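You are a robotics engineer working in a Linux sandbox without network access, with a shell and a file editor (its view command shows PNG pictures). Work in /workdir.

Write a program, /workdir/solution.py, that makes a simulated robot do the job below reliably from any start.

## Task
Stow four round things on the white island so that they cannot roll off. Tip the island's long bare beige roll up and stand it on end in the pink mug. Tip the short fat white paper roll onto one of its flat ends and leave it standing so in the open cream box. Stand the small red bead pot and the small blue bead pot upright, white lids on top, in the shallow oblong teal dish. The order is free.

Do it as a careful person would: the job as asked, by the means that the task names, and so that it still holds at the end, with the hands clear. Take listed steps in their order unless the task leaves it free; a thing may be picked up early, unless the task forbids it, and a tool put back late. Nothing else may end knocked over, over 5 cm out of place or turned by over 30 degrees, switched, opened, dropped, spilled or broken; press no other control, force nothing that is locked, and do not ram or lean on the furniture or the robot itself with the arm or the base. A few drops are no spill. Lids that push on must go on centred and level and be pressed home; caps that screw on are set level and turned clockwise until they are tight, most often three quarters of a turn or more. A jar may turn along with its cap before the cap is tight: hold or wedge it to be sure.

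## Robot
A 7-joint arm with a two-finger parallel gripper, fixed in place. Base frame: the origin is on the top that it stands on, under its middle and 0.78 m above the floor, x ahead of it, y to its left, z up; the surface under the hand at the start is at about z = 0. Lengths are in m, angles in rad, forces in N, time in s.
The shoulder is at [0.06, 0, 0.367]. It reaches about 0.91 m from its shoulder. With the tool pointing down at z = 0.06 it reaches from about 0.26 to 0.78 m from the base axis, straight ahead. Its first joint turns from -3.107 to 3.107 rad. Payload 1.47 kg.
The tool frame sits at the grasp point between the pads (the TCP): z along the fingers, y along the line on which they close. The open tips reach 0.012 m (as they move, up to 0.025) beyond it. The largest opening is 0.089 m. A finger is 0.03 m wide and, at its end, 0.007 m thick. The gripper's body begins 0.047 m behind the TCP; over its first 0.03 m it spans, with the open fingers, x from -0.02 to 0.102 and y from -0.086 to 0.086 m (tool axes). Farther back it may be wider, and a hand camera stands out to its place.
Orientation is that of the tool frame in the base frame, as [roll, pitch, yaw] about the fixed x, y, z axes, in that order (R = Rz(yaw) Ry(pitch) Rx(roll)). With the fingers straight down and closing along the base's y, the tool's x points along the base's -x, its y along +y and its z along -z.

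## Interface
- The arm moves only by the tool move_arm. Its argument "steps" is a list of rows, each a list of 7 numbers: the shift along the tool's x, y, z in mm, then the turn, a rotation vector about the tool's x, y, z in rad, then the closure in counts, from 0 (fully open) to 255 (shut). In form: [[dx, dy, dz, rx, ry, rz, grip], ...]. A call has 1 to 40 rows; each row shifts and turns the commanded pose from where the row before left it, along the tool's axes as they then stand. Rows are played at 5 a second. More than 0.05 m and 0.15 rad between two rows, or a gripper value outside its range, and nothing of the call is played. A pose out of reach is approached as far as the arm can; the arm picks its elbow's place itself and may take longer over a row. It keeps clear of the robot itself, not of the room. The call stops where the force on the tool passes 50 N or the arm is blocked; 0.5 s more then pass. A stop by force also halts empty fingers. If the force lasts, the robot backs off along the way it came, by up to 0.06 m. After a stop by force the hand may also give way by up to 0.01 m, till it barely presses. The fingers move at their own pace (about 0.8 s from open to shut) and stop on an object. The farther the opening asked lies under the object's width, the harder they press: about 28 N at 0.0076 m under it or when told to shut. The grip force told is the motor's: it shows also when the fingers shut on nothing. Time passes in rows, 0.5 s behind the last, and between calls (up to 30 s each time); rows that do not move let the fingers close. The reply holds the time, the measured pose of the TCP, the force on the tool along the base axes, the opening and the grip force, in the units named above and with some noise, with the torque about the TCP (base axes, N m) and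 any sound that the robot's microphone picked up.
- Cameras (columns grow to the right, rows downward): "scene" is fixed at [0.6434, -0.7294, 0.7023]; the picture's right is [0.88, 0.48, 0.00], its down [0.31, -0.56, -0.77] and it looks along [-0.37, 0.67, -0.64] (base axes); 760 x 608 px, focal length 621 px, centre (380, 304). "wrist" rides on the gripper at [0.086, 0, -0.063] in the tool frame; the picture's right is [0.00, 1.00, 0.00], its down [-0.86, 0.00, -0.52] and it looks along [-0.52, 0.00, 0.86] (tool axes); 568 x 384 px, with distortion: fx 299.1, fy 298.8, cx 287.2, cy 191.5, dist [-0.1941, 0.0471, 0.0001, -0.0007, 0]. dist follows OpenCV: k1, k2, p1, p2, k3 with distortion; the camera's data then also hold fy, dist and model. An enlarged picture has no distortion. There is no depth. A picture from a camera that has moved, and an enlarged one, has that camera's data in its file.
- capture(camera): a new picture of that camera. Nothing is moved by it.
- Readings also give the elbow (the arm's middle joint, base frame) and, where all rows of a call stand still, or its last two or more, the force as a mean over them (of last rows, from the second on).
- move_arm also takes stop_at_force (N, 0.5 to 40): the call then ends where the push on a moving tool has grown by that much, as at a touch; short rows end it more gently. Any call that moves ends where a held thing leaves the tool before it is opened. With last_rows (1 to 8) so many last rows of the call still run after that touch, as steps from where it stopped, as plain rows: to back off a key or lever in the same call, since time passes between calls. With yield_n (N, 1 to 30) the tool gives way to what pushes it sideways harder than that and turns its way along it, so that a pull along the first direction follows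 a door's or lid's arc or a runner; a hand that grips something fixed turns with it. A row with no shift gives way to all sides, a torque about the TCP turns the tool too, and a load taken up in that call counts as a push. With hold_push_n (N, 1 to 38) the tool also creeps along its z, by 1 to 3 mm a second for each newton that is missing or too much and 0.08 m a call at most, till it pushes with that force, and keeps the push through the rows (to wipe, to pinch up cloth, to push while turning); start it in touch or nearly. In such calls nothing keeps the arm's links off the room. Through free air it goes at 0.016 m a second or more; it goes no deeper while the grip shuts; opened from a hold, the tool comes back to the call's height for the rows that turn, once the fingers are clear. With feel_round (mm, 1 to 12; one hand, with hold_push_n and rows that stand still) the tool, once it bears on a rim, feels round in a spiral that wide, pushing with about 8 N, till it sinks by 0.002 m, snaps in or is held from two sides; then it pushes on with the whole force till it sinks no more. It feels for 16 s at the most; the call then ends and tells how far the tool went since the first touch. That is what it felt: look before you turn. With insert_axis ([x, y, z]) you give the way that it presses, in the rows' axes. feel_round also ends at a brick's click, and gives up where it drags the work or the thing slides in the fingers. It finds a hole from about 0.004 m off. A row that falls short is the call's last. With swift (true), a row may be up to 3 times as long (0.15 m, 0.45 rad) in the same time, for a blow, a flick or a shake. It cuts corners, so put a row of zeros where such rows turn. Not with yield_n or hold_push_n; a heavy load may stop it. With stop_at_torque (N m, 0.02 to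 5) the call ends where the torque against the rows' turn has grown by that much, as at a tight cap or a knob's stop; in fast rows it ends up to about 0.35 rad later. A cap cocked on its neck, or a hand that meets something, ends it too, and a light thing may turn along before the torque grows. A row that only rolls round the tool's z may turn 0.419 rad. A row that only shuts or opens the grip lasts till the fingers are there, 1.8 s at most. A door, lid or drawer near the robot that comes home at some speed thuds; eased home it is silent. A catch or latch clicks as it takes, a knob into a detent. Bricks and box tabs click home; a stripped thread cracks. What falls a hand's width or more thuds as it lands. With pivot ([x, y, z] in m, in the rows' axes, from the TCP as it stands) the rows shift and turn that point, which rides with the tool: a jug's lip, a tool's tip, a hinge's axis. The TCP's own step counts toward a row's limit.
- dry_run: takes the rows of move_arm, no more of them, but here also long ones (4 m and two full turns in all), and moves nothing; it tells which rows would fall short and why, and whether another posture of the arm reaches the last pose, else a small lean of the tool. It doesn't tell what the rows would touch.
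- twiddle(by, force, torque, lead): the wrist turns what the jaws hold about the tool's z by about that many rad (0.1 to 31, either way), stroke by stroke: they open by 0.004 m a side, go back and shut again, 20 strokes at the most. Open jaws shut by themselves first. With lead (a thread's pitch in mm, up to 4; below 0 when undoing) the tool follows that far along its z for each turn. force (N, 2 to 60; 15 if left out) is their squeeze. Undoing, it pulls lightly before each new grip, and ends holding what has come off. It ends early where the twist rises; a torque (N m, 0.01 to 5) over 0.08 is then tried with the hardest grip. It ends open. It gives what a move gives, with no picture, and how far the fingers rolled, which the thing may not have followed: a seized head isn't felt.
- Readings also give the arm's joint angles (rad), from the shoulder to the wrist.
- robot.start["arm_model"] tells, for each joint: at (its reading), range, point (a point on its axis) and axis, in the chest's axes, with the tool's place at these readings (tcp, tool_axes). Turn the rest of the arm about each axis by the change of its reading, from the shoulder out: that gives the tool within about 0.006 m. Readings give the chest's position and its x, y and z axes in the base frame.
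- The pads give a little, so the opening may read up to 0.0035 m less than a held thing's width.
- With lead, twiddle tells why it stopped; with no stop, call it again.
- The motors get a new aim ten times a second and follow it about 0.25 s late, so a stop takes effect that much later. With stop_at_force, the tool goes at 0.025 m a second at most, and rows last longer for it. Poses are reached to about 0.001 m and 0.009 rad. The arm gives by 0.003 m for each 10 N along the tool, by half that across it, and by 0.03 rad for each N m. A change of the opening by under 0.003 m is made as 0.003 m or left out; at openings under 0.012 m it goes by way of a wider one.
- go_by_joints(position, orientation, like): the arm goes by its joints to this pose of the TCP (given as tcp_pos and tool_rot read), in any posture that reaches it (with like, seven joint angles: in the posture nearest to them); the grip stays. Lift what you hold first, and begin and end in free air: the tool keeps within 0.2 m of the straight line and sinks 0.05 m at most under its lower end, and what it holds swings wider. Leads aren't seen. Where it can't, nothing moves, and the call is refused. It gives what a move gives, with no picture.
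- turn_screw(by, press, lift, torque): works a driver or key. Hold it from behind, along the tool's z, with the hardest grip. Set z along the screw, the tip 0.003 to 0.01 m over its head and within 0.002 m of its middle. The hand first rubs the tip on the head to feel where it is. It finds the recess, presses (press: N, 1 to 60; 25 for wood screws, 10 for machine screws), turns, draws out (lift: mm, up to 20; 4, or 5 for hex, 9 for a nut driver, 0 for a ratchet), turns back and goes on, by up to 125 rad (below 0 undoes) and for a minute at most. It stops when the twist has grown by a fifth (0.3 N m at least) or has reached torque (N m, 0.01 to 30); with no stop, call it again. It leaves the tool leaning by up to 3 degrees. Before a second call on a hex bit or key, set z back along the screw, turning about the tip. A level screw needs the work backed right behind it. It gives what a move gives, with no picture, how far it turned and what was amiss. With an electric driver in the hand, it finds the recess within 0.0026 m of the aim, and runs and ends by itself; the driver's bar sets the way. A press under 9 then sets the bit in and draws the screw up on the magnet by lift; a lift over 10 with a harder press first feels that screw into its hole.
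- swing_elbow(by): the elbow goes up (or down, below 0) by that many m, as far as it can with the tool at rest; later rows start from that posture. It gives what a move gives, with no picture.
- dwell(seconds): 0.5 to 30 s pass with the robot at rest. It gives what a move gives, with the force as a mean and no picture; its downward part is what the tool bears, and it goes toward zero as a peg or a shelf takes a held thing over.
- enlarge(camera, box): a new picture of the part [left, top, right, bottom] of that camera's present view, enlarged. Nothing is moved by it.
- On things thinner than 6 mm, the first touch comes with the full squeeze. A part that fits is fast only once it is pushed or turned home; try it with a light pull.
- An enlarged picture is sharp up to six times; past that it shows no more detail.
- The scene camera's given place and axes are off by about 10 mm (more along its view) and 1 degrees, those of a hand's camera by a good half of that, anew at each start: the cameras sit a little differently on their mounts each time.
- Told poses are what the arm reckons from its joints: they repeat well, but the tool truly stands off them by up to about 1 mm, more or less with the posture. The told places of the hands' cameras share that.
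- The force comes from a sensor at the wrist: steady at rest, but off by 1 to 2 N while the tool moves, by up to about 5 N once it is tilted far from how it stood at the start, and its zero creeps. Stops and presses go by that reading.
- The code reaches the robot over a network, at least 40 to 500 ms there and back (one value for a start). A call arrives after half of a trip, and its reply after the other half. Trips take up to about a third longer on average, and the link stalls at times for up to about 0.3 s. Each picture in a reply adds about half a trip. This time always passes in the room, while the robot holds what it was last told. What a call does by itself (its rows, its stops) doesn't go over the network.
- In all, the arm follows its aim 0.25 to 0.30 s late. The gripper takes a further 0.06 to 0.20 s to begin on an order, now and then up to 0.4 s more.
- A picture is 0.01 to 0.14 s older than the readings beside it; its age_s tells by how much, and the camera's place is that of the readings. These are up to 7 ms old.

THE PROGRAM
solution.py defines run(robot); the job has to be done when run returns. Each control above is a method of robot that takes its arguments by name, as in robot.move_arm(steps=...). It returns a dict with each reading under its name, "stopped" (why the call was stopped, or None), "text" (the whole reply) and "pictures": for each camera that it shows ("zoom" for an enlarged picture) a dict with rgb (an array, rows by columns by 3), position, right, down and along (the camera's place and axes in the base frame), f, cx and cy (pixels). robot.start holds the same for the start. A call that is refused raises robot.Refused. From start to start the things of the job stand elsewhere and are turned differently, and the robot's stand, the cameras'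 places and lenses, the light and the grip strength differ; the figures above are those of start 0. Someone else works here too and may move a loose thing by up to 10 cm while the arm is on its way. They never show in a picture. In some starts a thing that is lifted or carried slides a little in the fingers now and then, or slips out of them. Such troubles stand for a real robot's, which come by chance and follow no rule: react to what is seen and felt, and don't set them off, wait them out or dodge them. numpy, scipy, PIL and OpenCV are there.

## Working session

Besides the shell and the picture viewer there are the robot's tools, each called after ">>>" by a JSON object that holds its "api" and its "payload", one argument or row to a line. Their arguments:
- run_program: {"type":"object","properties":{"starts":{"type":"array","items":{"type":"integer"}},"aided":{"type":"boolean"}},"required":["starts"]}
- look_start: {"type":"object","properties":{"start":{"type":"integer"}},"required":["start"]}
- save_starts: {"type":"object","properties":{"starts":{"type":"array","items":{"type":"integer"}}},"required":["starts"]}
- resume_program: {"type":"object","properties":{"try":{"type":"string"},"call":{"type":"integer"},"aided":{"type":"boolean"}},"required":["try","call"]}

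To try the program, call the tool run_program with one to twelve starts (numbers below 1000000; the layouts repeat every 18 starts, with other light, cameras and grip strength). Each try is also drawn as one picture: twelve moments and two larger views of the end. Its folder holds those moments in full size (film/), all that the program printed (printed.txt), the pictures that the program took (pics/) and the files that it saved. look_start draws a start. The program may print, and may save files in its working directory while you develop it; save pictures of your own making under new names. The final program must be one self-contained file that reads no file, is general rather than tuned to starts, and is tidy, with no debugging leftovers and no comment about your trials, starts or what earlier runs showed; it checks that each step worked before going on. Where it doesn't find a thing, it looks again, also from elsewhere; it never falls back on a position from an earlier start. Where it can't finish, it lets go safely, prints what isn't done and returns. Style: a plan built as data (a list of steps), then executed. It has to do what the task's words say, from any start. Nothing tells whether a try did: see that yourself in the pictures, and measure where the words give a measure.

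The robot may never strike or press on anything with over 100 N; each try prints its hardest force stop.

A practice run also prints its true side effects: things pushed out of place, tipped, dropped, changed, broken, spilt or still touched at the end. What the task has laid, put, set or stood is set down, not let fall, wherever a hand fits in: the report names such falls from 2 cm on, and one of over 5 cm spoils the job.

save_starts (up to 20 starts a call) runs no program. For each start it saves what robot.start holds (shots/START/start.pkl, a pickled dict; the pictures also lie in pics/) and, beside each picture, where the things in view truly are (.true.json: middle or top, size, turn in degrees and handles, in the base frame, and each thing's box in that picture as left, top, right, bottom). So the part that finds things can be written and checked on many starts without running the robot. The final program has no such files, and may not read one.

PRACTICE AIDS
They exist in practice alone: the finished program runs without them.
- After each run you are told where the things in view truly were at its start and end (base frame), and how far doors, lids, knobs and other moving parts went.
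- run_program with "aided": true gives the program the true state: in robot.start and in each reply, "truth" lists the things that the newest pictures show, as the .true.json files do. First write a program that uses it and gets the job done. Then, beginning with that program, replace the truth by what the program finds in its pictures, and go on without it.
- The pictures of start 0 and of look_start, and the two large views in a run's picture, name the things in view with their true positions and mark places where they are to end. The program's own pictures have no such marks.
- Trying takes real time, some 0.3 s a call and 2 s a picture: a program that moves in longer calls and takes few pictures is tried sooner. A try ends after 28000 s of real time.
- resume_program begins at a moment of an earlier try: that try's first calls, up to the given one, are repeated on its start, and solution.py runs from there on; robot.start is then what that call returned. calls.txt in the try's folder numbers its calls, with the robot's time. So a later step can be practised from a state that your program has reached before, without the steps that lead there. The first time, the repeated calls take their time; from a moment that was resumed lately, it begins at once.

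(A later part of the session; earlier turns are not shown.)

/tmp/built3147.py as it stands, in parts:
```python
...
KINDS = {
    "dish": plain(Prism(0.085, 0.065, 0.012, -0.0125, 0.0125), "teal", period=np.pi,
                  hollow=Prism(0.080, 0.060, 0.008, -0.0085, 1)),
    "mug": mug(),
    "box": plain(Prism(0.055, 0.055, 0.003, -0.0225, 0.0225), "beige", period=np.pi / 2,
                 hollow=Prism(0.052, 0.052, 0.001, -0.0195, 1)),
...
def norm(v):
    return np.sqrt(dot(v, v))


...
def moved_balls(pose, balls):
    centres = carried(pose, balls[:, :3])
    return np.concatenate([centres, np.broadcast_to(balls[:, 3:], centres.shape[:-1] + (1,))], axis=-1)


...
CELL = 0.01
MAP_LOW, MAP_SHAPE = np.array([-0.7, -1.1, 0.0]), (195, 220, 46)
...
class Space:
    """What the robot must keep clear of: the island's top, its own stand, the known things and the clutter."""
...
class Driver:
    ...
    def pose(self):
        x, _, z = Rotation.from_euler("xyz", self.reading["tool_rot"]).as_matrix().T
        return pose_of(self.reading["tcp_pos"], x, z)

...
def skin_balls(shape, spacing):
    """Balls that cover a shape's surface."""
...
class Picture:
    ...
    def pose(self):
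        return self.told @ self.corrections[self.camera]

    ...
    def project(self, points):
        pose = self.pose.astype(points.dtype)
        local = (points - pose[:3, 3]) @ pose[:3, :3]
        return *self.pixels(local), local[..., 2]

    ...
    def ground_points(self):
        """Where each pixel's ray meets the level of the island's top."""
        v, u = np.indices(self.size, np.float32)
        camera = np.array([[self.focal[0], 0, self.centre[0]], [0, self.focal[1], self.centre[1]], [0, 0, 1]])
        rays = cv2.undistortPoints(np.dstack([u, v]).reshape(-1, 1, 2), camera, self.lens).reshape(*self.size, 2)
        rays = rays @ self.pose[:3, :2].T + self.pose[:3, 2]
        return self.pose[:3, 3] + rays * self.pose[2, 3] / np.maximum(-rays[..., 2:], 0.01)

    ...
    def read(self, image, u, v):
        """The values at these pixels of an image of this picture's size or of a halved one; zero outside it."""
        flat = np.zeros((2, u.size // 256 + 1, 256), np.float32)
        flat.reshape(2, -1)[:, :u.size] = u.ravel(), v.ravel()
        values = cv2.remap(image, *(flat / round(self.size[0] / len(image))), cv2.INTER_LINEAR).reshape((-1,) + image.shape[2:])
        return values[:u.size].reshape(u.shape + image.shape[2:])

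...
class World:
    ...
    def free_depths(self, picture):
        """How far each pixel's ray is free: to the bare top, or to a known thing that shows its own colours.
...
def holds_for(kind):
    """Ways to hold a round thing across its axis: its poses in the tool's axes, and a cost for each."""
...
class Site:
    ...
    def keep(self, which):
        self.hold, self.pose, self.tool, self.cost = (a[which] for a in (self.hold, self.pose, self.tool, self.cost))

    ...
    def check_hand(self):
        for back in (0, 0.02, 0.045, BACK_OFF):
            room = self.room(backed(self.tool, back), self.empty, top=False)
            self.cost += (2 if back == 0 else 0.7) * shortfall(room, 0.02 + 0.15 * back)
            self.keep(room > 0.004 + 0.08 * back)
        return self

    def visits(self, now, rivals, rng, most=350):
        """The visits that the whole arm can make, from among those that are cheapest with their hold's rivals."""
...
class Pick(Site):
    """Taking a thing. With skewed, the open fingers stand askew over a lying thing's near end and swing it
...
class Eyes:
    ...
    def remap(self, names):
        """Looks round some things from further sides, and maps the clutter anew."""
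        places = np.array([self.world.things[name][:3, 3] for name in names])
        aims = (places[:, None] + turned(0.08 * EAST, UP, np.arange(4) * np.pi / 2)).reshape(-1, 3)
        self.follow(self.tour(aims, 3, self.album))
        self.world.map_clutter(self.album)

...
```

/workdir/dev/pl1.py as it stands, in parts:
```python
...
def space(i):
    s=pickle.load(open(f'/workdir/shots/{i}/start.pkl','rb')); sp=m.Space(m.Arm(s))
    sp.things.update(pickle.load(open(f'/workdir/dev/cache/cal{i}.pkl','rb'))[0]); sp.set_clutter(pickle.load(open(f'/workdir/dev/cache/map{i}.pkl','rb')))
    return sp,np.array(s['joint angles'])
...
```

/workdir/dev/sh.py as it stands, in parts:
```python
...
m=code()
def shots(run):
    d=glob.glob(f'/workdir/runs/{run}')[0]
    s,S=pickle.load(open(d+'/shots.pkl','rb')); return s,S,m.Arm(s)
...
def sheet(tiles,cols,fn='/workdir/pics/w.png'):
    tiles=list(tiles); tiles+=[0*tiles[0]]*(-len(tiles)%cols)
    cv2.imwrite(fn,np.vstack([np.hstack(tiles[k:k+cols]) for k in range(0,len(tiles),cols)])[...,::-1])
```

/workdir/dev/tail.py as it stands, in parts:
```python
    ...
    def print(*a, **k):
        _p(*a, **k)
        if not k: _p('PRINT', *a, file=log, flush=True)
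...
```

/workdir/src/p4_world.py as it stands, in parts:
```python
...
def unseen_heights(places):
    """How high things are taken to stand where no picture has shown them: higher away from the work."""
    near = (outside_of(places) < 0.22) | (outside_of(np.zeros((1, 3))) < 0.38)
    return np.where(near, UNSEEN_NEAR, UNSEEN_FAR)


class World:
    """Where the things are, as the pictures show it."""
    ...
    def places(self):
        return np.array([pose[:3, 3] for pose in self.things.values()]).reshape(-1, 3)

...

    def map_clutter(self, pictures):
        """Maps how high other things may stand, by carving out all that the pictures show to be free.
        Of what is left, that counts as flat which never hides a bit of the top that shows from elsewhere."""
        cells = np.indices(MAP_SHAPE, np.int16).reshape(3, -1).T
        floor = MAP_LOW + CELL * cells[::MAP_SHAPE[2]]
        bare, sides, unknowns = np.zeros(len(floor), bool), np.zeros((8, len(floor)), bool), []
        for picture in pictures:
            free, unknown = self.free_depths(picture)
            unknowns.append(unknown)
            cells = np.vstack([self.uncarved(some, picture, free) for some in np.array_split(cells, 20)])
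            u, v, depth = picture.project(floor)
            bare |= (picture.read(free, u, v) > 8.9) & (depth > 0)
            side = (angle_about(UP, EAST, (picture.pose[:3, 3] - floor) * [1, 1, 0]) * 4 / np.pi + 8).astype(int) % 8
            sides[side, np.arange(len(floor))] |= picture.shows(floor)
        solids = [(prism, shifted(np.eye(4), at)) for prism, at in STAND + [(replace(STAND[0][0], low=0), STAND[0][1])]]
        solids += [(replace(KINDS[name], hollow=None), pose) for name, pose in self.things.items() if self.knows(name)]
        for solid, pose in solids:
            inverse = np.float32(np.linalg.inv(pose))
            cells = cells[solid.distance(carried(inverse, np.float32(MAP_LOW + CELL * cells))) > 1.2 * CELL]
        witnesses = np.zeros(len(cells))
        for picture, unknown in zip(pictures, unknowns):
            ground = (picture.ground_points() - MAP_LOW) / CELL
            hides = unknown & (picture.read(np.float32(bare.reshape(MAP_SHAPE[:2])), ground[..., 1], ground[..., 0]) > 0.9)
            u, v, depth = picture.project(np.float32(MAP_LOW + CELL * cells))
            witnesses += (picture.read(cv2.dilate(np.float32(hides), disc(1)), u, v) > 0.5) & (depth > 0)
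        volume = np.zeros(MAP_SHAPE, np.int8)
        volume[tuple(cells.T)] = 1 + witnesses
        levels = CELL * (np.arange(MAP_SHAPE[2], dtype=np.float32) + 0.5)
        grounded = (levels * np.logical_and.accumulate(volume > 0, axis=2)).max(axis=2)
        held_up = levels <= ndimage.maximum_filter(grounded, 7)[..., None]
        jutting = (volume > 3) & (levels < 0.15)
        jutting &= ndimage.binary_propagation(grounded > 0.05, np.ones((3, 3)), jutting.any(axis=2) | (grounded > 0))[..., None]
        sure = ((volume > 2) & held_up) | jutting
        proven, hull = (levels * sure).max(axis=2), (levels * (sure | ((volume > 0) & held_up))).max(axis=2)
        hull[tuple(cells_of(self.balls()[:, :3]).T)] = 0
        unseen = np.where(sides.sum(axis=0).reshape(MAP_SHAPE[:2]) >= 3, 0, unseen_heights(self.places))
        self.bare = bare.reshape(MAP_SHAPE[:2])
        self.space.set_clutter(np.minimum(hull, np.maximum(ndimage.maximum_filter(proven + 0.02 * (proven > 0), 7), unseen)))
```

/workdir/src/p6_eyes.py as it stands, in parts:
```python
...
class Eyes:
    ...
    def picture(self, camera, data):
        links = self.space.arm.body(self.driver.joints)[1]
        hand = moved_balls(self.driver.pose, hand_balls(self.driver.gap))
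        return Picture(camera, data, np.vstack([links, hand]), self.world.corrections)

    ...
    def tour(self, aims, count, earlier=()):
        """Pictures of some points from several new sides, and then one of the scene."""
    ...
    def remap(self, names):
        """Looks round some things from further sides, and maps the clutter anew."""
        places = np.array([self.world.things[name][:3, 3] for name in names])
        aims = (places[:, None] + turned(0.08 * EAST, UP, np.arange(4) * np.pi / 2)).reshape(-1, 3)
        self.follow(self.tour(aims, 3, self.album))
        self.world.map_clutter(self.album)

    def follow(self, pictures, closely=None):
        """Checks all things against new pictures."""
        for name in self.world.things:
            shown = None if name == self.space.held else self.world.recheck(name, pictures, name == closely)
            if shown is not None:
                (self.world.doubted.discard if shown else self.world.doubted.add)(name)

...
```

View /workdir/runs/012_start3/pics/000_scene.png

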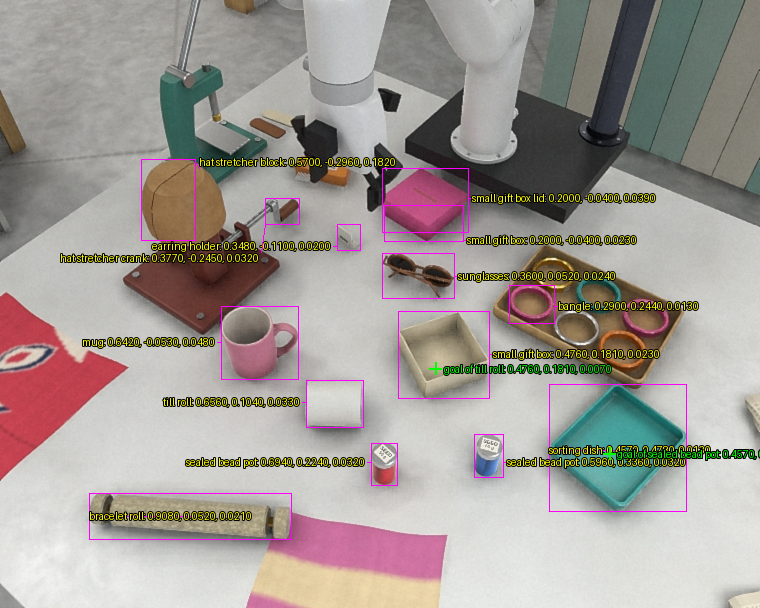

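View /workdir/pics/w.png

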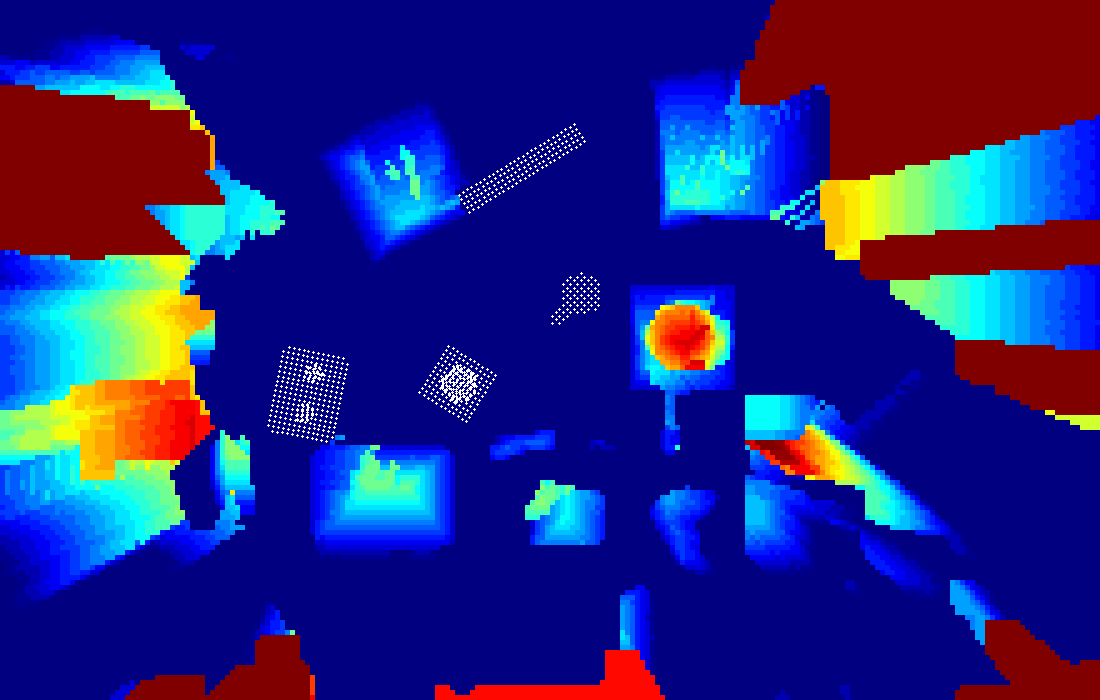

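```bash
cd /workdir && grep -v " pic \|find " runs/011_start2/log.txt | cut -c1-200 | sed -n '/plan long roll/,$p' | head -120
```

```text
 206.7 cpu   54 plan long roll
      take cost 1.8 tcp [-0.013, 0.498, 0.035] z[-0.06, 0.34, -0.94] hold [-0.005, 0.0, 0.013] z[-0.94, 0.0, -0.34]
      leave cost 0.1 tcp [0.356, 0.399, 0.142] z[-0.47, 0.81, -0.34] hold [-0.005, 0.0, 0.013] z[-0.94, 0.0, -0.34]
 206.7 cpu   54    move_arm 1 {} tcp [0.501, 0.328, 0.138] F [0.4, 0.5, 1.0] gap 0.0696   
 211.2 cpu   54    go_by_joints 0 {} tcp [0.262, 0.306, 0.241] F [0.6, -0.1, 0.7] gap 0.0696   dq 0.03
 213.3 cpu   54    go_by_joints 0 {} tcp [0.129, 0.396, 0.131] F [0.5, 0.5, 0.5] gap 0.0696   dq 0.01
 215.2 cpu   54    go_by_joints 0 {} tcp [0.024, 0.429, 0.14] F [0.3, 0.8, 0.5] gap 0.0696   dq 0.05
 216.7 cpu   54    go_by_joints 0 {} tcp [-0.008, 0.467, 0.119] F [0.3, 0.9, 0.5] gap 0.0696   dq 0.02
 218.5 cpu   55 recheck long roll True d[1, 0, 0] a0.0 fit 0.77 w1.6 -> fit 0.87 w1.6
 218.5 cpu   55    move_arm 1 {} tcp [-0.007, 0.469, 0.119] F [0.3, 1.0, 0.6] gap 0.0696   
 220.5 cpu   55    move_arm 18 {'stop_at_force': 5} tcp [-0.012, 0.497, 0.035] F [0.5, 1.1, 0.8] gap 0.0696   
 224.8 cpu   55    move_arm 1 {} tcp [-0.012, 0.497, 0.035] F [0.9, 0.3, 2.7] gap 0.042   
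 227.7 cpu   55    move_arm 2 {} tcp [-0.012, 0.498, 0.049] F [0.5, 1.0, 0.0] gap 0.042   
 228.8 cpu   55    move_arm 2 {} tcp [-0.013, 0.497, 0.065] F [0.6, 1.1, -0.4] gap 0.042   
 229.9 cpu   55    move_arm 7 {} tcp [-0.012, 0.499, 0.115] F [0.2, 1.2, 0.1] gap 0.042   
 232.1 cpu   55 best_near long roll d[0, -1, -1] a0.2 fit 0.76 w0.9 -> 0.7987409299888556 [-0.012, 0.499, 0.1] z[0.17, -0.99, 0.0]
 232.1 cpu   56    go_by_joints 0 {} tcp [-0.074, 0.474, 0.111] F [-2.6, 0.3, 0.8] gap 0.0063 the held thing left the tool  dq 0.98
PRINT long roll: it has slipped out of the fingers
 235.5 cpu   56    move_arm 1 {} tcp [-0.072, 0.475, 0.111] F [0.2, 1.0, 0.4] gap 0.0875   
 237.4 cpu   56    go_by_joints 0 {} tcp [0.007, 0.556, 0.308] F [0.4, 0.8, 0.4] gap 0.0875   dq 0.10
 239.2 cpu   56    go_by_joints 0 {} tcp [0.194, 0.361, 0.28] F [0.4, 0.5, 0.0] gap 0.0875   dq 0.01
 242.1 cpu   56    go_by_joints 0 {} tcp [0.204, 0.303, 0.278] F [0.4, 0.4, 0.3] gap 0.0875   dq 0.01
 243.5 cpu   60 best_near long roll d[0, 0, 0] a0.0 fit 0.85 w4.0 -> 0.8489279847974983 [-0.055, 0.495, 0.021] z[0.02, 1.0, 0.0]
 243.5 cpu   61 plan long roll
      take cost 0.8 tcp [-0.055, 0.497, 0.035] z[0.0, 0.17, -0.98] hold [-0.005, 0.0, 0.014] z[-0.98, 0.0, -0.17]
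      leave cost 0.5 tcp [0.336, 0.415, 0.14] z[0.95, -0.25, -0.17] hold [-0.005, 0.0, 0.014] z[-0.98, 0.0, -0.17]
 243.5 cpu   61    move_arm 1 {} tcp [0.204, 0.303, 0.278] F [0.6, 0.4, 0.3] gap 0.0696   
 250.7 cpu   61    go_by_joints 0 {} tcp [0.159, 0.399, 0.19] F [0.0, 0.4, 0.4] gap 0.0696   dq 0.09
 252.8 cpu   61    go_by_joints 0 {} tcp [-0.056, 0.481, 0.123] F [0.5, 1.0, 0.2] gap 0.0696   dq 0.01
 254.9 cpu   62 recheck long roll True d[1, -1, 0] a0.0 fit 0.78 w1.7 -> fit 0.88 w1.7
 254.9 cpu   62    move_arm 1 {} tcp [-0.055, 0.481, 0.124] F [0.5, 0.8, 0.2] gap 0.0696   
 256.8 cpu   62    move_arm 19 {'stop_at_force': 5} tcp [-0.054, 0.497, 0.035] F [0.6, 0.9, 0.4] gap 0.0696   
 261.4 cpu   62    move_arm 1 {} tcp [-0.054, 0.497, 0.035] F [-0.6, 1.2, 0.3] gap 0.0416   
 264.4 cpu   62    move_arm 2 {} tcp [-0.054, 0.496, 0.05] F [0.1, 0.7, -0.4] gap 0.0416   
 265.6 cpu   62    move_arm 2 {} tcp [-0.055, 0.497, 0.065] F [0.5, 1.0, -0.4] gap 0.0416   
 266.8 cpu   62    move_arm 7 {} tcp [-0.054, 0.496, 0.116] F [0.6, 1.0, 0.1] gap 0.0416   
 269.0 cpu   63 best_near long roll d[0, 0, 0] a0.0 fit 0.81 w0.8 -> 0.8143359050881745 [-0.054, 0.493, 0.102] z[-0.02, -1.0, -0.0]
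 269.0 cpu   63    go_by_joints 0 {} tcp [0.058, 0.472, 0.186] F [0.6, 0.5, 0.0] gap 0.0416   dq 0.02
 272.3 cpu   63    go_by_joints 0 {} tcp [0.223, 0.474, 0.229] F [3.5, -1.0, 0.4] gap 0.0 the held thing left the tool  dq 0.28
PRINT long roll: it has slipped out of the fingers
 273.9 cpu   63    move_arm 1 {} tcp [0.217, 0.474, 0.228] F [1.0, -0.8, 0.7] gap 0.0878   
 275.9 cpu   63    go_by_joints 0 {} tcp [0.067, 0.395, 0.318] F [0.7, 1.3, 0.6] gap 0.0878   dq 0.03
 277.7 cpu   63    go_by_joints 0 {} tcp [0.38, 0.329, 0.342] F [0.5, 1.1, 0.8] gap 0.0878   dq 0.02
 280.7 cpu   64    go_by_joints 0 {} tcp [0.297, 0.59, 0.438] F [0.3, 0.9, 0.8] gap 0.0878   dq 0.06
 285.0 cpu   64    go_by_joints 0 {} tcp [0.209, 0.667, 0.418] F [0.4, 1.0, 0.2] gap 0.0878   dq 0.07
 286.3 cpu   64    go_by_joints 0 {} tcp [0.254, 0.426, 0.362] F [0.5, 1.0, 0.6] gap 0.0878   dq 0.02
 289.6 cpu   65 best_near long roll d[0, 0, 0] a0.0 fit 0.78 w5.8 -> 0.7828857124518509 [0.254, 0.612, 0.021] z[-0.83, 0.55, 0.0]
 289.6 cpu   67    go_by_joints 0 {} tcp [0.624, 0.282, 0.367] F [0.4, 1.1, 0.9] gap 0.0878   dq 0.02
 294.7 cpu   67    go_by_joints 0 {} tcp [0.401, 0.569, 0.494] F [0.2, 1.1, 0.5] gap 0.0878   dq 0.07
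 297.7 cpu   67    go_by_joints 0 {} tcp [0.425, 0.38, 0.443] F [0.6, 0.9, 0.3] gap 0.0878   dq 0.09
 301.3 cpu   67    go_by_joints 0 {} tcp [0.368, 0.205, 0.373] F [0.3, 0.4, 0.0] gap 0.0878   dq 0.06
 303.6 cpu   74 map_clutter dish [0.474, -0.004] fit 0.72 w9.7; box [0.481, 0.406] fit 0.76 w12.3; mug [0.35, 0.411] fit 0.70 w14.2; long roll [0.254, 0.612] fit 0.44 w16.7; red pot [0.448, 0.023] fit
 303.6 cpu   75 plan long roll
      take cost 1.7 tcp [0.204, 0.644, 0.035] z[0.06, 0.09, -0.99] hold [0.059, 0.0, 0.015] z[-1.0, 0.0, 0.0]
      leave cost 0.3 tcp [0.36, 0.401, 0.201] z[-0.71, 0.71, 0.0] hold [0.059, 0.0, 0.015] z[-1.0, 0.0, 0.0]
 303.6 cpu   75    move_arm 1 {} tcp [0.368, 0.205, 0.373] F [0.5, 0.4, -0.1] gap 0.0689   
 312.8 cpu   75    go_by_joints 0 {} tcp [0.299, 0.553, 0.211] F [0.3, 0.2, -0.2] gap 0.0689   dq 0.01
 314.6 cpu   75    go_by_joints 0 {} tcp [0.2, 0.636, 0.126] F [0.5, 0.4, 0.3] gap 0.0689   dq 0.01
 316.6 cpu   75 recheck long roll True d[-1, 0, 0] a0.1 fit 0.76 w0.9 -> fit 0.86 w0.9
 316.6 cpu   75    move_arm 1 {} tcp [0.197, 0.636, 0.125] F [0.5, 0.7, 0.1] gap 0.0689   
 319.3 cpu   75    move_arm 18 {'stop_at_force': 5} tcp [0.203, 0.642, 0.034] F [0.5, 0.6, 0.1] gap 0.0689   
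 323.6 cpu   76    move_arm 1 {} tcp [0.202, 0.642, 0.035] F [0.3, 0.4, 0.5] gap 0.042   
 326.6 cpu   76    move_arm 2 {} tcp [0.203, 0.642, 0.05] F [0.8, 0.8, -0.6] gap 0.042   
 327.7 cpu   76    move_arm 2 {} tcp [0.203, 0.644, 0.067] F [0.5, 1.0, -0.5] gap 0.042   
 328.9 cpu   76    move_arm 7 {} tcp [0.203, 0.643, 0.114] F [-0.1, 0.6, -0.4] gap 0.042   
 331.1 cpu   76 best_near long roll d[-3, 3, -6] a2.0 fit 0.69 w0.4 -> 0.9596564339395038 [0.25, 0.614, 0.095] z[-0.83, 0.55, 0.03]
 331.1 cpu   76    go_by_joints 0 {} tcp [0.36, 0.504, 0.317] F [0.4, 0.9, -0.2] gap 0.042   dq 0.01
 333.9 cpu   76    go_by_joints 0 {} tcp [0.319, 0.463, 0.372] F [0.0, -0.2, -0.8] gap 0.042   dq 0.01
 335.9 cpu   76    go_by_joints 0 {} tcp [0.36, 0.401, 0.324] F [0.5, -2.1, 0.1] gap 0.042   dq 0.02
 337.6 cpu   77 best_near long roll d[1, -1, -14] a1.9 fit 0.31 w0.7 -> 0.8716562507541281 [0.347, 0.413, 0.255] z[-0.0, 0.0, 1.0]
 337.6 cpu   77 recheck mug True d[-1, -1, 0] a0.0 fit 0.68 w0.5 -> fit 0.72 w0.5
 337.6 cpu   77    move_arm 2 {} tcp [0.363, 0.397, 0.333] F [0.3, -2.3, 0.4] gap 0.042   
 339.8 cpu   77    move_arm 23 {'stop_at_force': 4} tcp [0.362, 0.398, 0.223] F [0.6, -2.2, 0.3] gap 0.042   
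 345.1 cpu   77    move_arm 38 {'stop_at_force': 3} tcp [0.362, 0.398, 0.202] F [0.4, -2.2, 1.3] gap 0.042 stopped in row 25: FORCE  
 350.8 cpu   77 best_near long roll d[1, -1, 0] a0.2 fit 0.67 w0.5 -> 0.8305917733626088 [0.35, 0.41, 0.133] z[-0.0, 0.0, 1.0]
 350.8 cpu   77 rests long roll True dz -8.7
 350.8 cpu   77    move_arm 1 {} tcp [0.362, 0.398, 0.202] F [0.4, -2.0, 0.9] gap 0.0595   
 353.1 cpu   77    move_arm 18 {'stop_at_force': 8} tcp [0.425, 0.334, 0.2] F [0.4, -1.8, 1.1] gap 0.0595   
 357.5 cpu   78 best_near long roll d[1, -1, 0] a1.8 fit 0.43 w0.8 -> 0.8057149698793017 [0.351, 0.409, 0.142] z[0.03, 0.01, 1.0]
 357.5 cpu   78 carry_out long roll stowed=True
 357.5 cpu   79    go_by_joints 0 {} tcp [0.423, 0.284, 0.196] F [0.1, -1.2, -0.1] gap 0.0595   dq 0.00
 360.7 cpu   79    go_by_joints 0 {} tcp [0.468, 0.315, 0.215] F [-0.3, -0.6, -1.0] gap 0.0595   dq 0.01
 362.2 cpu   79    go_by_joints 0 {} tcp [0.399, 0.508, 0.475] F [0.4, 0.1, -0.1] gap 0.0595   dq 0.02
 364.5 cpu   79    go_by_joints 0 {} tcp [0.554, 0.217, 0.502] F [0.6, 0.7, -0.1] gap 0.0595   dq 0.09
 367.5 cpu   79    go_by_joints 0 {} tcp [0.501, -0.052, 0.405] F [0.7, 0.4, 0.7] gap 0.0595   dq 0.02
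 370.1 cpu   79 END {'dish': '[0.474, -0.004, 0.012] z[0.0, 0.0, 1.0]', 'box': '[0.481, 0.406, 0.022] z[0.0, 0.0, 1.0]', 'mug': '[0.349, 0.41, 0.048] z[0.0, 0.0, 1.0]', 'long roll': '[0.351, 0.409, 0.
PRINT end 370 s, cpu 79 pics 89 MB 479
```

```bash
cd /workdir && grep -v " pic \|find " runs/011_start6/log.txt | cut -c1-200 | sed -n '/plan red pot/,/carry_out red/p' | head -50; echo; grep -v " pic \|find " runs/011_start1/log.txt | cut -c1-200 | sed -n '/plan red pot/,/carry_out red/p' | head -24
```

```text
  41.2 cpu   36 plan red pot
      take cost 0.2 tcp [0.626, -0.244, 0.055] z[-0.32, -0.38, -0.87] hold [0.01, 0.0, 0.022] z[-0.5, 0.0, -0.87]
      leave cost 0.2 tcp [0.692, -0.147, 0.059] z[-0.13, -0.48, -0.87] hold [0.01, 0.0, 0.022] z[-0.5, 0.0, -0.87]
  41.2 cpu   36    move_arm 1 {} tcp [0.733, -0.072, 0.462] F [-0.4, 0.0, 0.2] gap 0.064   
  62.1 cpu   36    go_by_joints 0 {} tcp [0.655, -0.21, 0.134] F [-0.2, 0.7, 0.0] gap 0.064   dq 0.05
  64.2 cpu   37 recheck red pot True d[0, -2, 0] a0.0 fit 0.68 w1.1 -> fit 0.85 w1.1
  64.2 cpu   37    move_arm 1 {} tcp [0.654, -0.211, 0.133] F [-0.3, 0.4, -0.3] gap 0.064   
  65.8 cpu   37    move_arm 18 {'stop_at_force': 5} tcp [0.626, -0.246, 0.055] F [-0.2, 0.3, 0.0] gap 0.064   
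  70.0 cpu   37 recheck red pot False d[0, 0, 0] a0.0 fit 0.00 w1.0 -> fit 0.00 w1.0
  70.0 cpu   38    move_arm 1 {} tcp [0.626, -0.246, 0.055] F [-0.2, 0.3, 0.1] gap 0.0   
  72.4 cpu   38    move_arm 1 {} tcp [0.626, -0.246, 0.055] F [-0.2, 0.3, -0.1] gap 0.0636   
  73.8 cpu   38    move_arm 18 {'stop_at_force': 8} tcp [0.655, -0.212, 0.133] F [-0.3, 0.2, -0.3] gap 0.0636   
  78.0 cpu   38 recheck red pot True d[-59, -7, 0] a0.0 fit 0.00 w1.1 -> fit 0.89 w1.0
PRINT red pot: the fingers have not closed on it
  78.0 cpu   40 plan red pot
      take cost 0.2 tcp [0.565, -0.254, 0.056] z[-0.15, -0.1, -0.98] hold [0.003, 0.0, 0.024] z[-0.17, 0.0, -0.98]
      leave cost 0.1 tcp [0.707, -0.07, 0.06] z[-0.04, -0.17, -0.98] hold [0.003, 0.0, 0.024] z[-0.17, 0.0, -0.98]
  78.0 cpu   40    move_arm 1 {} tcp [0.655, -0.212, 0.133] F [-0.2, 0.2, 0.0] gap 0.0636   
  81.8 cpu   40    go_by_joints 0 {} tcp [0.578, -0.246, 0.145] F [-0.2, 0.0, 0.1] gap 0.0636   dq 0.04
  83.3 cpu   41 recheck red pot True d[0, 1, 0] a0.0 fit 0.73 w1.9 -> fit 0.82 w1.9
  83.3 cpu   41    move_arm 1 {} tcp [0.578, -0.244, 0.145] F [-0.2, 0.2, 0.2] gap 0.0636   
  84.8 cpu   41    move_arm 18 {'stop_at_force': 5} tcp [0.566, -0.253, 0.056] F [-0.2, 0.0, 0.0] gap 0.0636   
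  89.0 cpu   41    move_arm 1 {} tcp [0.566, -0.253, 0.056] F [-0.2, 0.0, 0.3] gap 0.0352   
  91.5 cpu   41    move_arm 2 {} tcp [0.566, -0.253, 0.071] F [-0.2, 0.1, -0.7] gap 0.0352   
  92.5 cpu   41    move_arm 2 {} tcp [0.565, -0.254, 0.086] F [-0.3, 0.2, -0.7] gap 0.0352   
  93.5 cpu   41    move_arm 7 {} tcp [0.566, -0.252, 0.136] F [-0.3, 0.1, -0.7] gap 0.0352   
  95.5 cpu   42 best_near red pot d[0, 0, 0] a0.2 fit 0.73 w0.4 -> 0.8492613736975038 [0.565, -0.253, 0.112] z[-0.0, -0.0, 1.0]
  95.5 cpu   42    go_by_joints 0 {} tcp [0.707, -0.072, 0.117] F [-0.2, 0.2, -0.7] gap 0.0352   dq 0.04
  98.2 cpu   42 best_near red pot d[0, 0, 0] a0.0 fit 0.84 w0.4 -> 0.8381966101167946 [0.707, -0.073, 0.093] z[-0.0, -0.01, 1.0]
  98.2 cpu   42 recheck dish True d[1, -5, 0] a0.0 fit 0.61 w1.2 -> fit 0.77 w1.2
  98.2 cpu   42    move_arm 1 {} tcp [0.708, -0.073, 0.115] F [-0.3, 0.1, -0.6] gap 0.0352   
 100.5 cpu   42    move_arm 9 {'stop_at_force': 4} tcp [0.708, -0.076, 0.072] F [-0.3, 0.0, -0.4] gap 0.0352   
 102.9 cpu   42    move_arm 38 {'stop_at_force': 3} tcp [0.709, -0.075, 0.062] F [-0.7, 0.1, 0.8] gap 0.0352 stopped in row 13: FORCE  
 106.2 cpu   43 best_near red pot d[0, 0, 0] a0.3 fit 0.74 w0.4 -> 0.8178859469211306 [0.709, -0.075, 0.037] z[-0.0, -0.0, 1.0]
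 106.2 cpu   43 rests red pot True dz 1.8
 106.2 cpu   43    move_arm 1 {} tcp [0.709, -0.075, 0.062] F [-0.2, 0.1, 0.1] gap 0.054   
 108.1 cpu   43    move_arm 19 {'stop_at_force': 8} tcp [0.713, -0.059, 0.149] F [-0.2, 0.1, -0.1] gap 0.054   
 112.5 cpu   43 best_near red pot d[0, 1, 2] a1.1 fit 0.74 w1.8 -> 0.7819202045351845 [0.709, -0.075, 0.038] z[0.01, 0.02, 1.0]
 112.5 cpu   43 carry_out red pot stowed=True

  49.4 cpu   36 plan red pot
      take cost 0.3 tcp [0.76, 0.313, 0.047] z[0.62, -0.16, -0.77] hold [0.007, 0.0, 0.013] z[-0.64, 0.0, -0.77]
      leave cost 0.2 tcp [0.509, 0.044, 0.051] z[-0.62, -0.17, -0.77] hold [0.007, 0.0, 0.013] z[-0.64, 0.0, -0.77]
  49.4 cpu   36    move_arm 1 {} tcp [0.688, 0.007, 0.46] F [-0.5, 0.0, 0.2] gap 0.064   
  70.5 cpu   36    go_by_joints 0 {} tcp [0.765, 0.213, 0.209] F [-1.4, -0.5, 0.2] gap 0.064   dq 0.01
  72.7 cpu   36    go_by_joints 0 {} tcp [0.705, 0.327, 0.115] F [-1.3, -0.5, 0.8] gap 0.064   dq 0.01
  74.2 cpu   37 recheck red pot True d[0, 0, 0] a0.0 fit 0.87 w1.9 -> fit 0.87 w1.9
  74.2 cpu   37    move_arm 1 {} tcp [0.704, 0.327, 0.116] F [-1.6, -0.8, 0.9] gap 0.064   
  76.8 cpu   37    move_arm 19 {'stop_at_force': 5} tcp [0.761, 0.312, 0.047] F [-2.1, -0.4, 1.2] gap 0.064   
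  81.5 cpu   37    move_arm 1 {} tcp [0.761, 0.312, 0.046] F [-1.6, -0.3, 0.9] gap 0.0348   
  85.2 cpu   37    move_arm 2 {} tcp [0.76, 0.313, 0.061] F [-1.4, -1.0, -0.4] gap 0.0348   
  86.5 cpu   37    move_arm 2 {} tcp [0.76, 0.312, 0.077] F [-1.4, -0.7, 0.4] gap 0.0348   
  87.9 cpu   37    move_arm 7 {} tcp [0.76, 0.313, 0.126] F [-1.1, -0.2, 1.1] gap 0.018 stopped in row 7: the held thing left the tool  
PRINT red pot: it has slipped out of the fingers
  90.0 cpu   37    move_arm 1 {} tcp [0.76, 0.313, 0.126] F [-1.4, -0.5, 0.7] gap 0.088   
  92.0 cpu   37    go_by_joints 0 {} tcp [0.671, 0.304, 0.255] F [0.1, -0.8, 0.0] gap 0.088   dq 0.01
  94.2 cpu   37    go_by_joints 0 {} tcp [0.802, 0.12, 0.351] F [-0.6, 0.4, 0.3] gap 0.088   dq 0.02
  97.6 cpu   38    go_by_joints 0 {} tcp [0.722, 0.352, 0.364] F [-0.7, 0.0, 0.3] gap 0.088   dq 0.03
 101.1 cpu   38    go_by_joints 0 {} tcp [0.702, 0.248, 0.375] F [-0.5, -0.2, 0.6] gap 0.088   dq 0.03
 104.1 cpu   38    go_by_joints 0 {} tcp [0.606, 0.101, 0.323] F [-0.8, -0.7, 0.8] gap 0.088   dq 0.03
 106.9 cpu   38    go_by_joints 0 {} tcp [0.558, 0.047, 0.289] F [-0.8, -0.5, 0.6] gap 0.088   dq 0.13
 108.6 cpu   39 best_near red pot d[0, 0, 0] a0.0 fit 0.66 w4.8 -> 0.6638384901723633 [0.769, 0.311, 0.032] z[0.0, 0.0, 1.0]
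 108.6 cpu   41 plan red pot
      take cost 0.3 tcp [0.767, 0.308, 0.055] z[0.42, 0.48, -0.77] hold [0.012, 0.0, 0.02] z[-0.64, 0.0, -0.77]
```

```bash
cd /workdir && python3 - <<'EOF'
import re
p='src/p4_world.py'; s=open(p).read()
s=s.replace('''    def map_clutter(self, pictures):
        """Maps how high other things may stand, by carving out all that the pictures show to be free.
        Of what is left, that counts as flat which never hides a bit of the top that shows from elsewhere."""''','''    def map_clutter(self, pictures, studied=()):
        """Maps how high other things may stand, by carving out all that the pictures show to be free.
        Of what is left, that counts as flat which never hides a bit of the top that shows from elsewhere,
        if it was seen from three sides or lies near one of the studied places."""''')
s=s.replace('''        unseen = np.where(sides.sum(axis=0).reshape(MAP_SHAPE[:2]) >= 3, 0, unseen_heights(self.places))
''','''        needed = np.min([np.full(len(floor), 3)] + [np.where(norm(floor - place) < 0.3, 1, 3) for place in studied], axis=0)
        unseen = np.where((sides.sum(axis=0) >= needed).reshape(MAP_SHAPE[:2]), 0, unseen_heights(self.places))
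''')
open(p,'w').write(s)
p='src/p6_eyes.py'; s=open(p).read()
s=s.replace('''        self.follow(self.tour(aims, 3, self.album))
        self.world.map_clutter(self.album)
''','''        self.follow(self.tour(aims, 3, self.album))
        self.world.map_clutter(self.album, places)
''')
open(p,'w').write(s)
EOF
cat > dev/p3.py <<'EOF'
from sh import *
import pickle
s,S,arm=shots('011_start3')
k=[i for i,x in enumerate(S) if x['camera']=='map'][1]
mp=S[k]
al=[x for x in S[:k] if x['camera']!='map' and x['where'] and x['where'][0] in('survey','remap')]
print(len(al),[x['where'] for x in al][-5:])
sp=m.Space(arm); sp.things.update(mp['things']); w=m.World(sp); w.corrections.update(al[-1]['corr'])
pics=[picture(arm,x,w.corrections) for x in al]
w.map_clutter(pics,[sp.things[n][:3,3] for n in('long roll','mug')])
pickle.dump((sp.heights,dict(sp.things),mp['joints']),open('cache/far3.pkl','wb'))
name='long roll'
holds,costs=m.holds_for(m.KINDS[name])
for sk in (False,True):
    p=m.Pick(sp,name,holds,sk); n0=len(p.cost); p.keep(np.isfinite(p.cost)); n1=len(p.cost); p.check_hand(); n2=len(p.cost)
    v=p.visits(mp['joints'],costs,np.random.default_rng(0))
    print(sk,n0,n1,n2,len(v))
H=sp.heights
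im=np.uint8(np.clip(H/0.3,0,1)*255); im=cv2.applyColorMap(im,cv2.COLORMAP_JET); im=cv2.resize(im,None,fx=5,fy=5,interpolation=cv2.INTER_NEAREST)
for n,T in sp.things.items():
    for b in m.moved_balls(T,m.skin_balls(m.KINDS[n],0.01)):
        c=(b[:2]-m.MAP_LOW[:2])/m.CELL*5+2.5; cv2.circle(im,(int(c[1]),int(c[0])),1,(255,255,255),-1)
cv2.imwrite('/workdir/pics/w.png',im[::-1,::-1][:500,200:900])
EOF
cd dev && python3 p3.py
```

```text
0 []Traceback (most recent call last):
  File "/workdir/dev/p3.py", line 8, in <module>
    sp=m.Space(arm); sp.things.update(mp['things']); w=m.World(sp); w.corrections.update(al[-1]['corr'])
                                                                                         ~~^^^^
IndexError: list index out of range
```

View /workdir/pics/w.png

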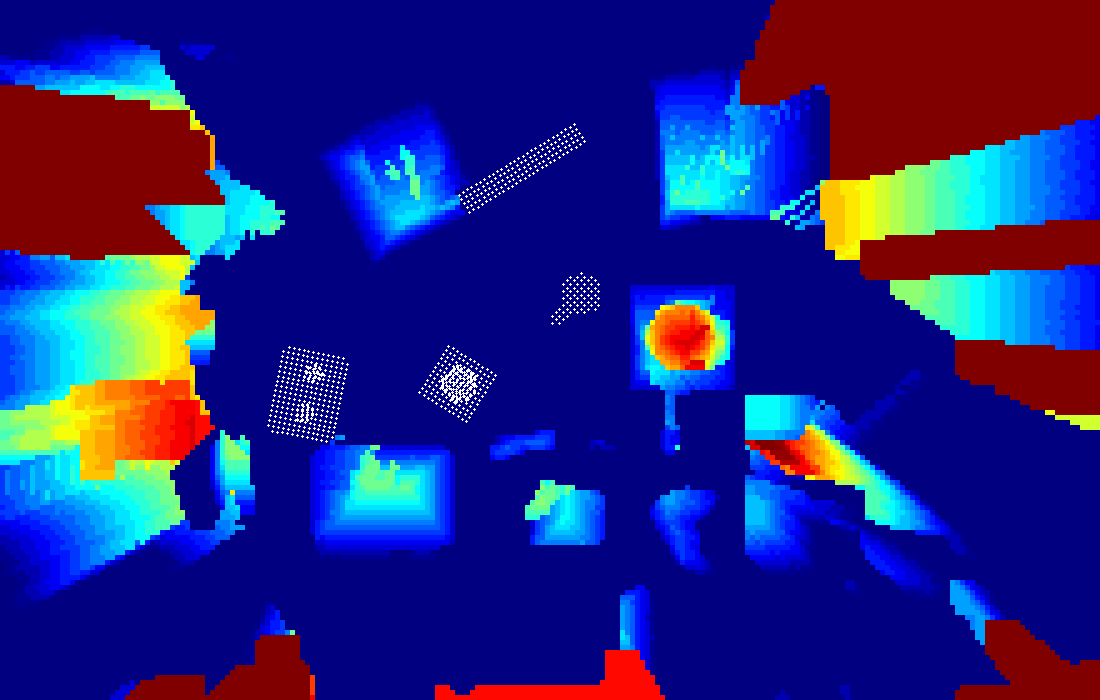

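```bash
cd /workdir/dev && sed -i "s/x\['where'\] and x\['where'\]\[0\] in('survey','remap')/x['where'][-1] in('survey','remap')/" p3.py && python3 p3.py
```

```text
14 [['take', 'survey'], ['take', 'remap'], ['take', 'remap'], ['take', 'remap'], ['take', 'remap']]
False 0 0 0 0
True 18 0 0 0
```

View /workdir/pics/w.png

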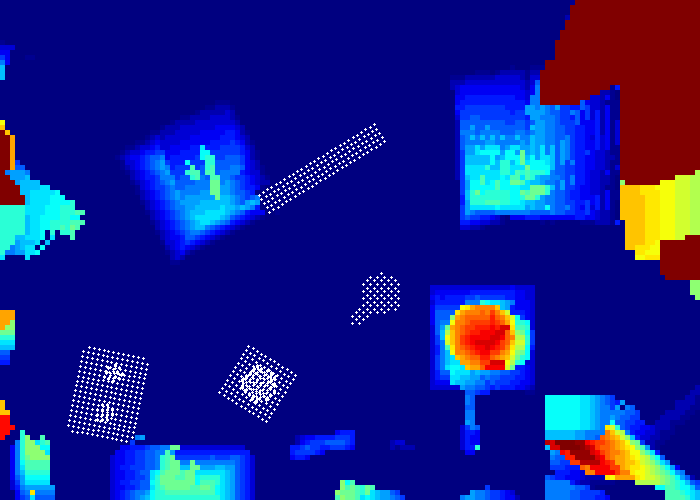

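```bash
cd /workdir/dev && cat >> p3.py <<'EOF'
tiles=[]
for p in pics:
    free,unknown=w.free_depths(p)
    ground=(p.ground_points()-m.MAP_LOW)/m.CELL
    hides=unknown&(p.read(np.float32(w.bare),ground[...,1],ground[...,0])>0.9)
    u,v,d=p.project(np.array([0.88,0.28,0.]))
    if not(0<u<p.size[1] and 0<v<p.size[0]): continue
    im=np.clip(p.rgb,0,255).astype(np.uint8); im[hides]=(0,255,0)
    h=0.2*p.focal[0]/d; k=130/h
    tiles.append(cv2.warpAffine(im,np.array([[k,0,130-k*u],[0,k,130-k*v]]),(260,260)))
sheet(tiles,5)
EOF
python3 p3.py
```

```text
14 [['take', 'survey'], ['take', 'remap'], ['take', 'remap'], ['take', 'remap'], ['take', 'remap']]
False 0 0 0 0
True 18 0 0 0
```

View /workdir/pics/w.png

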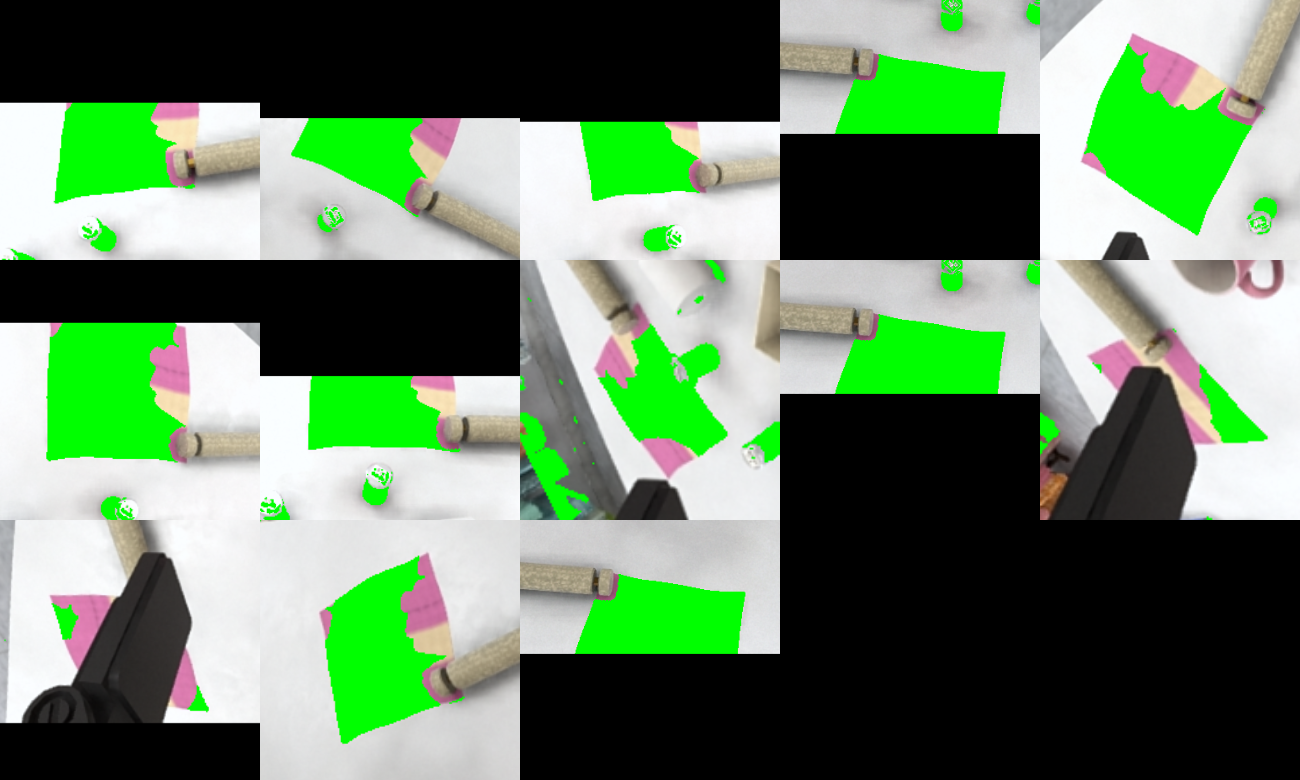

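```bash
cd /workdir/dev && cat >> p3.py <<'EOF'
tiles=[]
P=np.array([[0.88,0.30,0.],[0.85,0.33,0],[0.9,0.27,0]])
for i,p in enumerate(pics):
    free,unknown=w.free_depths(p); u,v,d=p.project(P); r=p.read(free,u,v)
    if (r>8.9).any():
        print(i,p.camera,u,v,d,r,p.pose[:3,3]); im=np.clip(p.rgb,0,255).astype(np.uint8); 
        for a,b in zip(u,v): cv2.circle(im,(int(a),int(b)),3,(0,255,0),-1)
        tiles+=[cv2.resize(im,(568,384)),cv2.resize(np.dstack([np.uint8(np.clip(free,0,1)*255)]*3),(568,384))]
sheet(tiles,2)
EOF
python3 p3.py
```

```text
14 [['take', 'survey'], ['take', 'remap'], ['take', 'remap'], ['take', 'remap'], ['take', 'remap']]
False 0 0 0 0
True 18 0 0 0Traceback (most recent call last):
  File "/workdir/dev/p3.py", line 43, in <module>
    sheet(tiles,2)
    ~~~~~^^^^^^^^^
  File "/workdir/dev/sh.py", line 25, in sheet
    tiles=list(tiles); tiles+=[0*tiles[0]]*(-len(tiles)%cols)
                                 ~~~~~^^^
IndexError: list index out of range
```

View /workdir/pics/w.png

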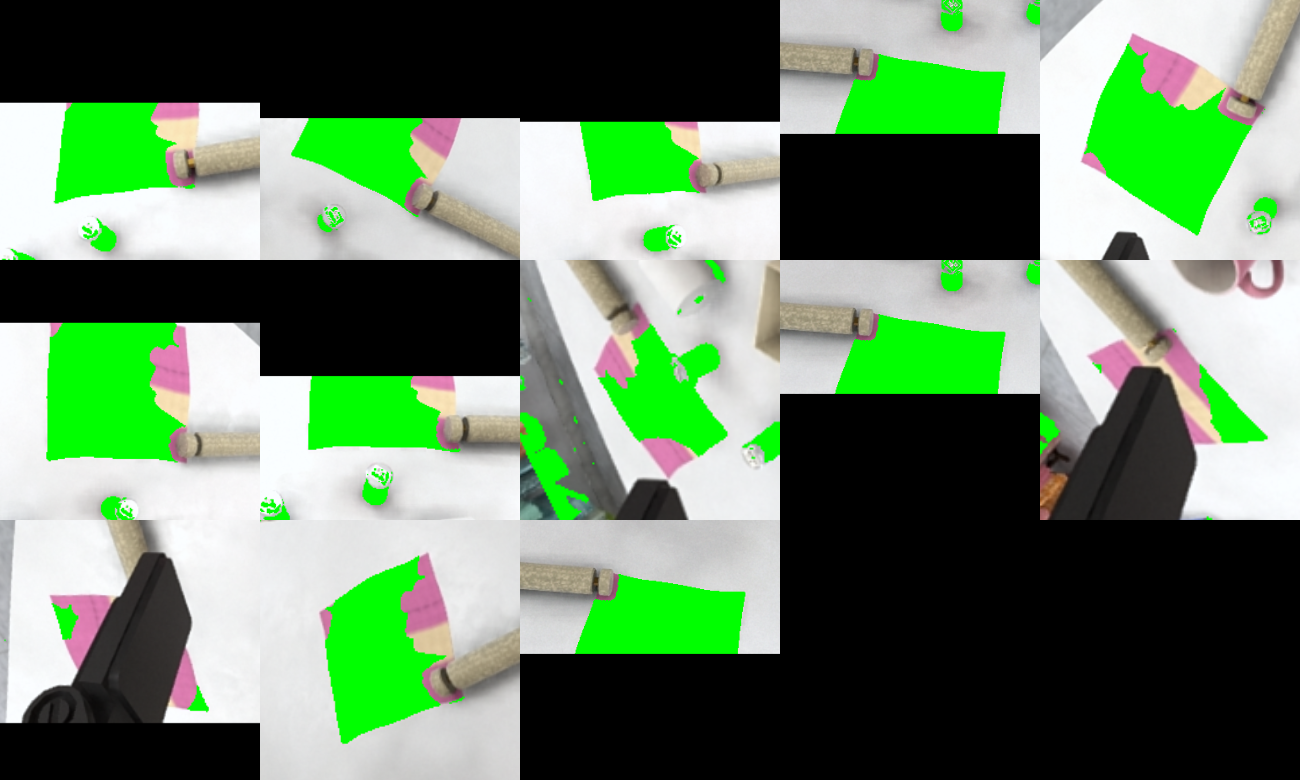

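```bash
cd /workdir && python3 - <<'EOF'
p='src/p4_world.py'; s=open(p).read()
old='''            ground = (picture.ground_points() - MAP_LOW) / CELL
            hides = unknown & (picture.read(np.float32(bare.reshape(MAP_SHAPE[:2])), ground[..., 1], ground[..., 0]) > 0.9)
'''
new='''            ground = np.float32((picture.ground_points() - MAP_LOW) / CELL)
            hides = unknown & (cv2.remap(np.float32(self.bare), ground[..., 1], ground[..., 0], cv2.INTER_LINEAR) > 0.9)
'''
assert old in s; s=s.replace(old,new)
s=s.replace('''        self.bare = bare.reshape(MAP_SHAPE[:2])
        self.space.set''','''        self.space.set''')
s=s.replace('''        solids = [(prism, shifted''','''        self.bare = bare.reshape(MAP_SHAPE[:2])
        solids = [(prism, shifted''')
open(p,'w').write(s)
EOF
cd dev; python3 - <<'EOF'
s=open('p3.py').read(); s=s[:s.index('tiles=[]')]; open('p3.py','w').write(s.replace("[:500,200:900]","[:800]"))
EOF
python3 p3.py; grep -n "\.read(" ../src/*.py | cut -c1-170
```

```text
14 [['take', 'survey'], ['take', 'remap'], ['take', 'remap'], ['take', 'remap'], ['take', 'remap']]
False 0 0 0 0
True 18 18 18 73
../src/p3_vision.py:97:        return (self.read(self.robot_depths, u, v) > depth) & (depth > 0.03)
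../src/p3_vision.py:214:            return u, v, (picture.read(self.depths, u, v) > local[..., 2] - 0.004) & (local[..., 2] > 0.03)
../src/p3_vision.py:223:            field = picture.read(maps[edges_of(part)], u, v)
../src/p3_vision.py:227:            add(3, length * bounds * shows, picture.read(maps["surroundings"], u + out * nu, v + out * nv))
../src/p3_vision.py:233:                picture.read(maps[colour], u, v))
../src/p3_vision.py:368:            shows = (sight.picture.read(sight.depths, u, v) > depth) & (depth > 0)
../src/p3_vision.py:369:            colour = sight.picture.read(sight.blurred_maps(0.008 * scale)[body.side], u, v)
../src/p3_vision.py:370:            edges = sight.picture.read(blurred(norm(sight.blurred_maps(1.4)[edges_of(body)]), 0.015 * scale), u, v)
../src/p4_world.py:205:        return cells[(picture.read(free_depths, u, v) < depth + CELL) | (depth < 0.02)]
../src/p4_world.py:219:            bare |= (picture.read(free, u, v) > 8.9) & (depth > 0)
../src/p4_world.py:233:            witnesses += (picture.read(cv2.dilate(np.float32(hides), disc(1)), u, v) > 0.5) & (depth > 0)
```

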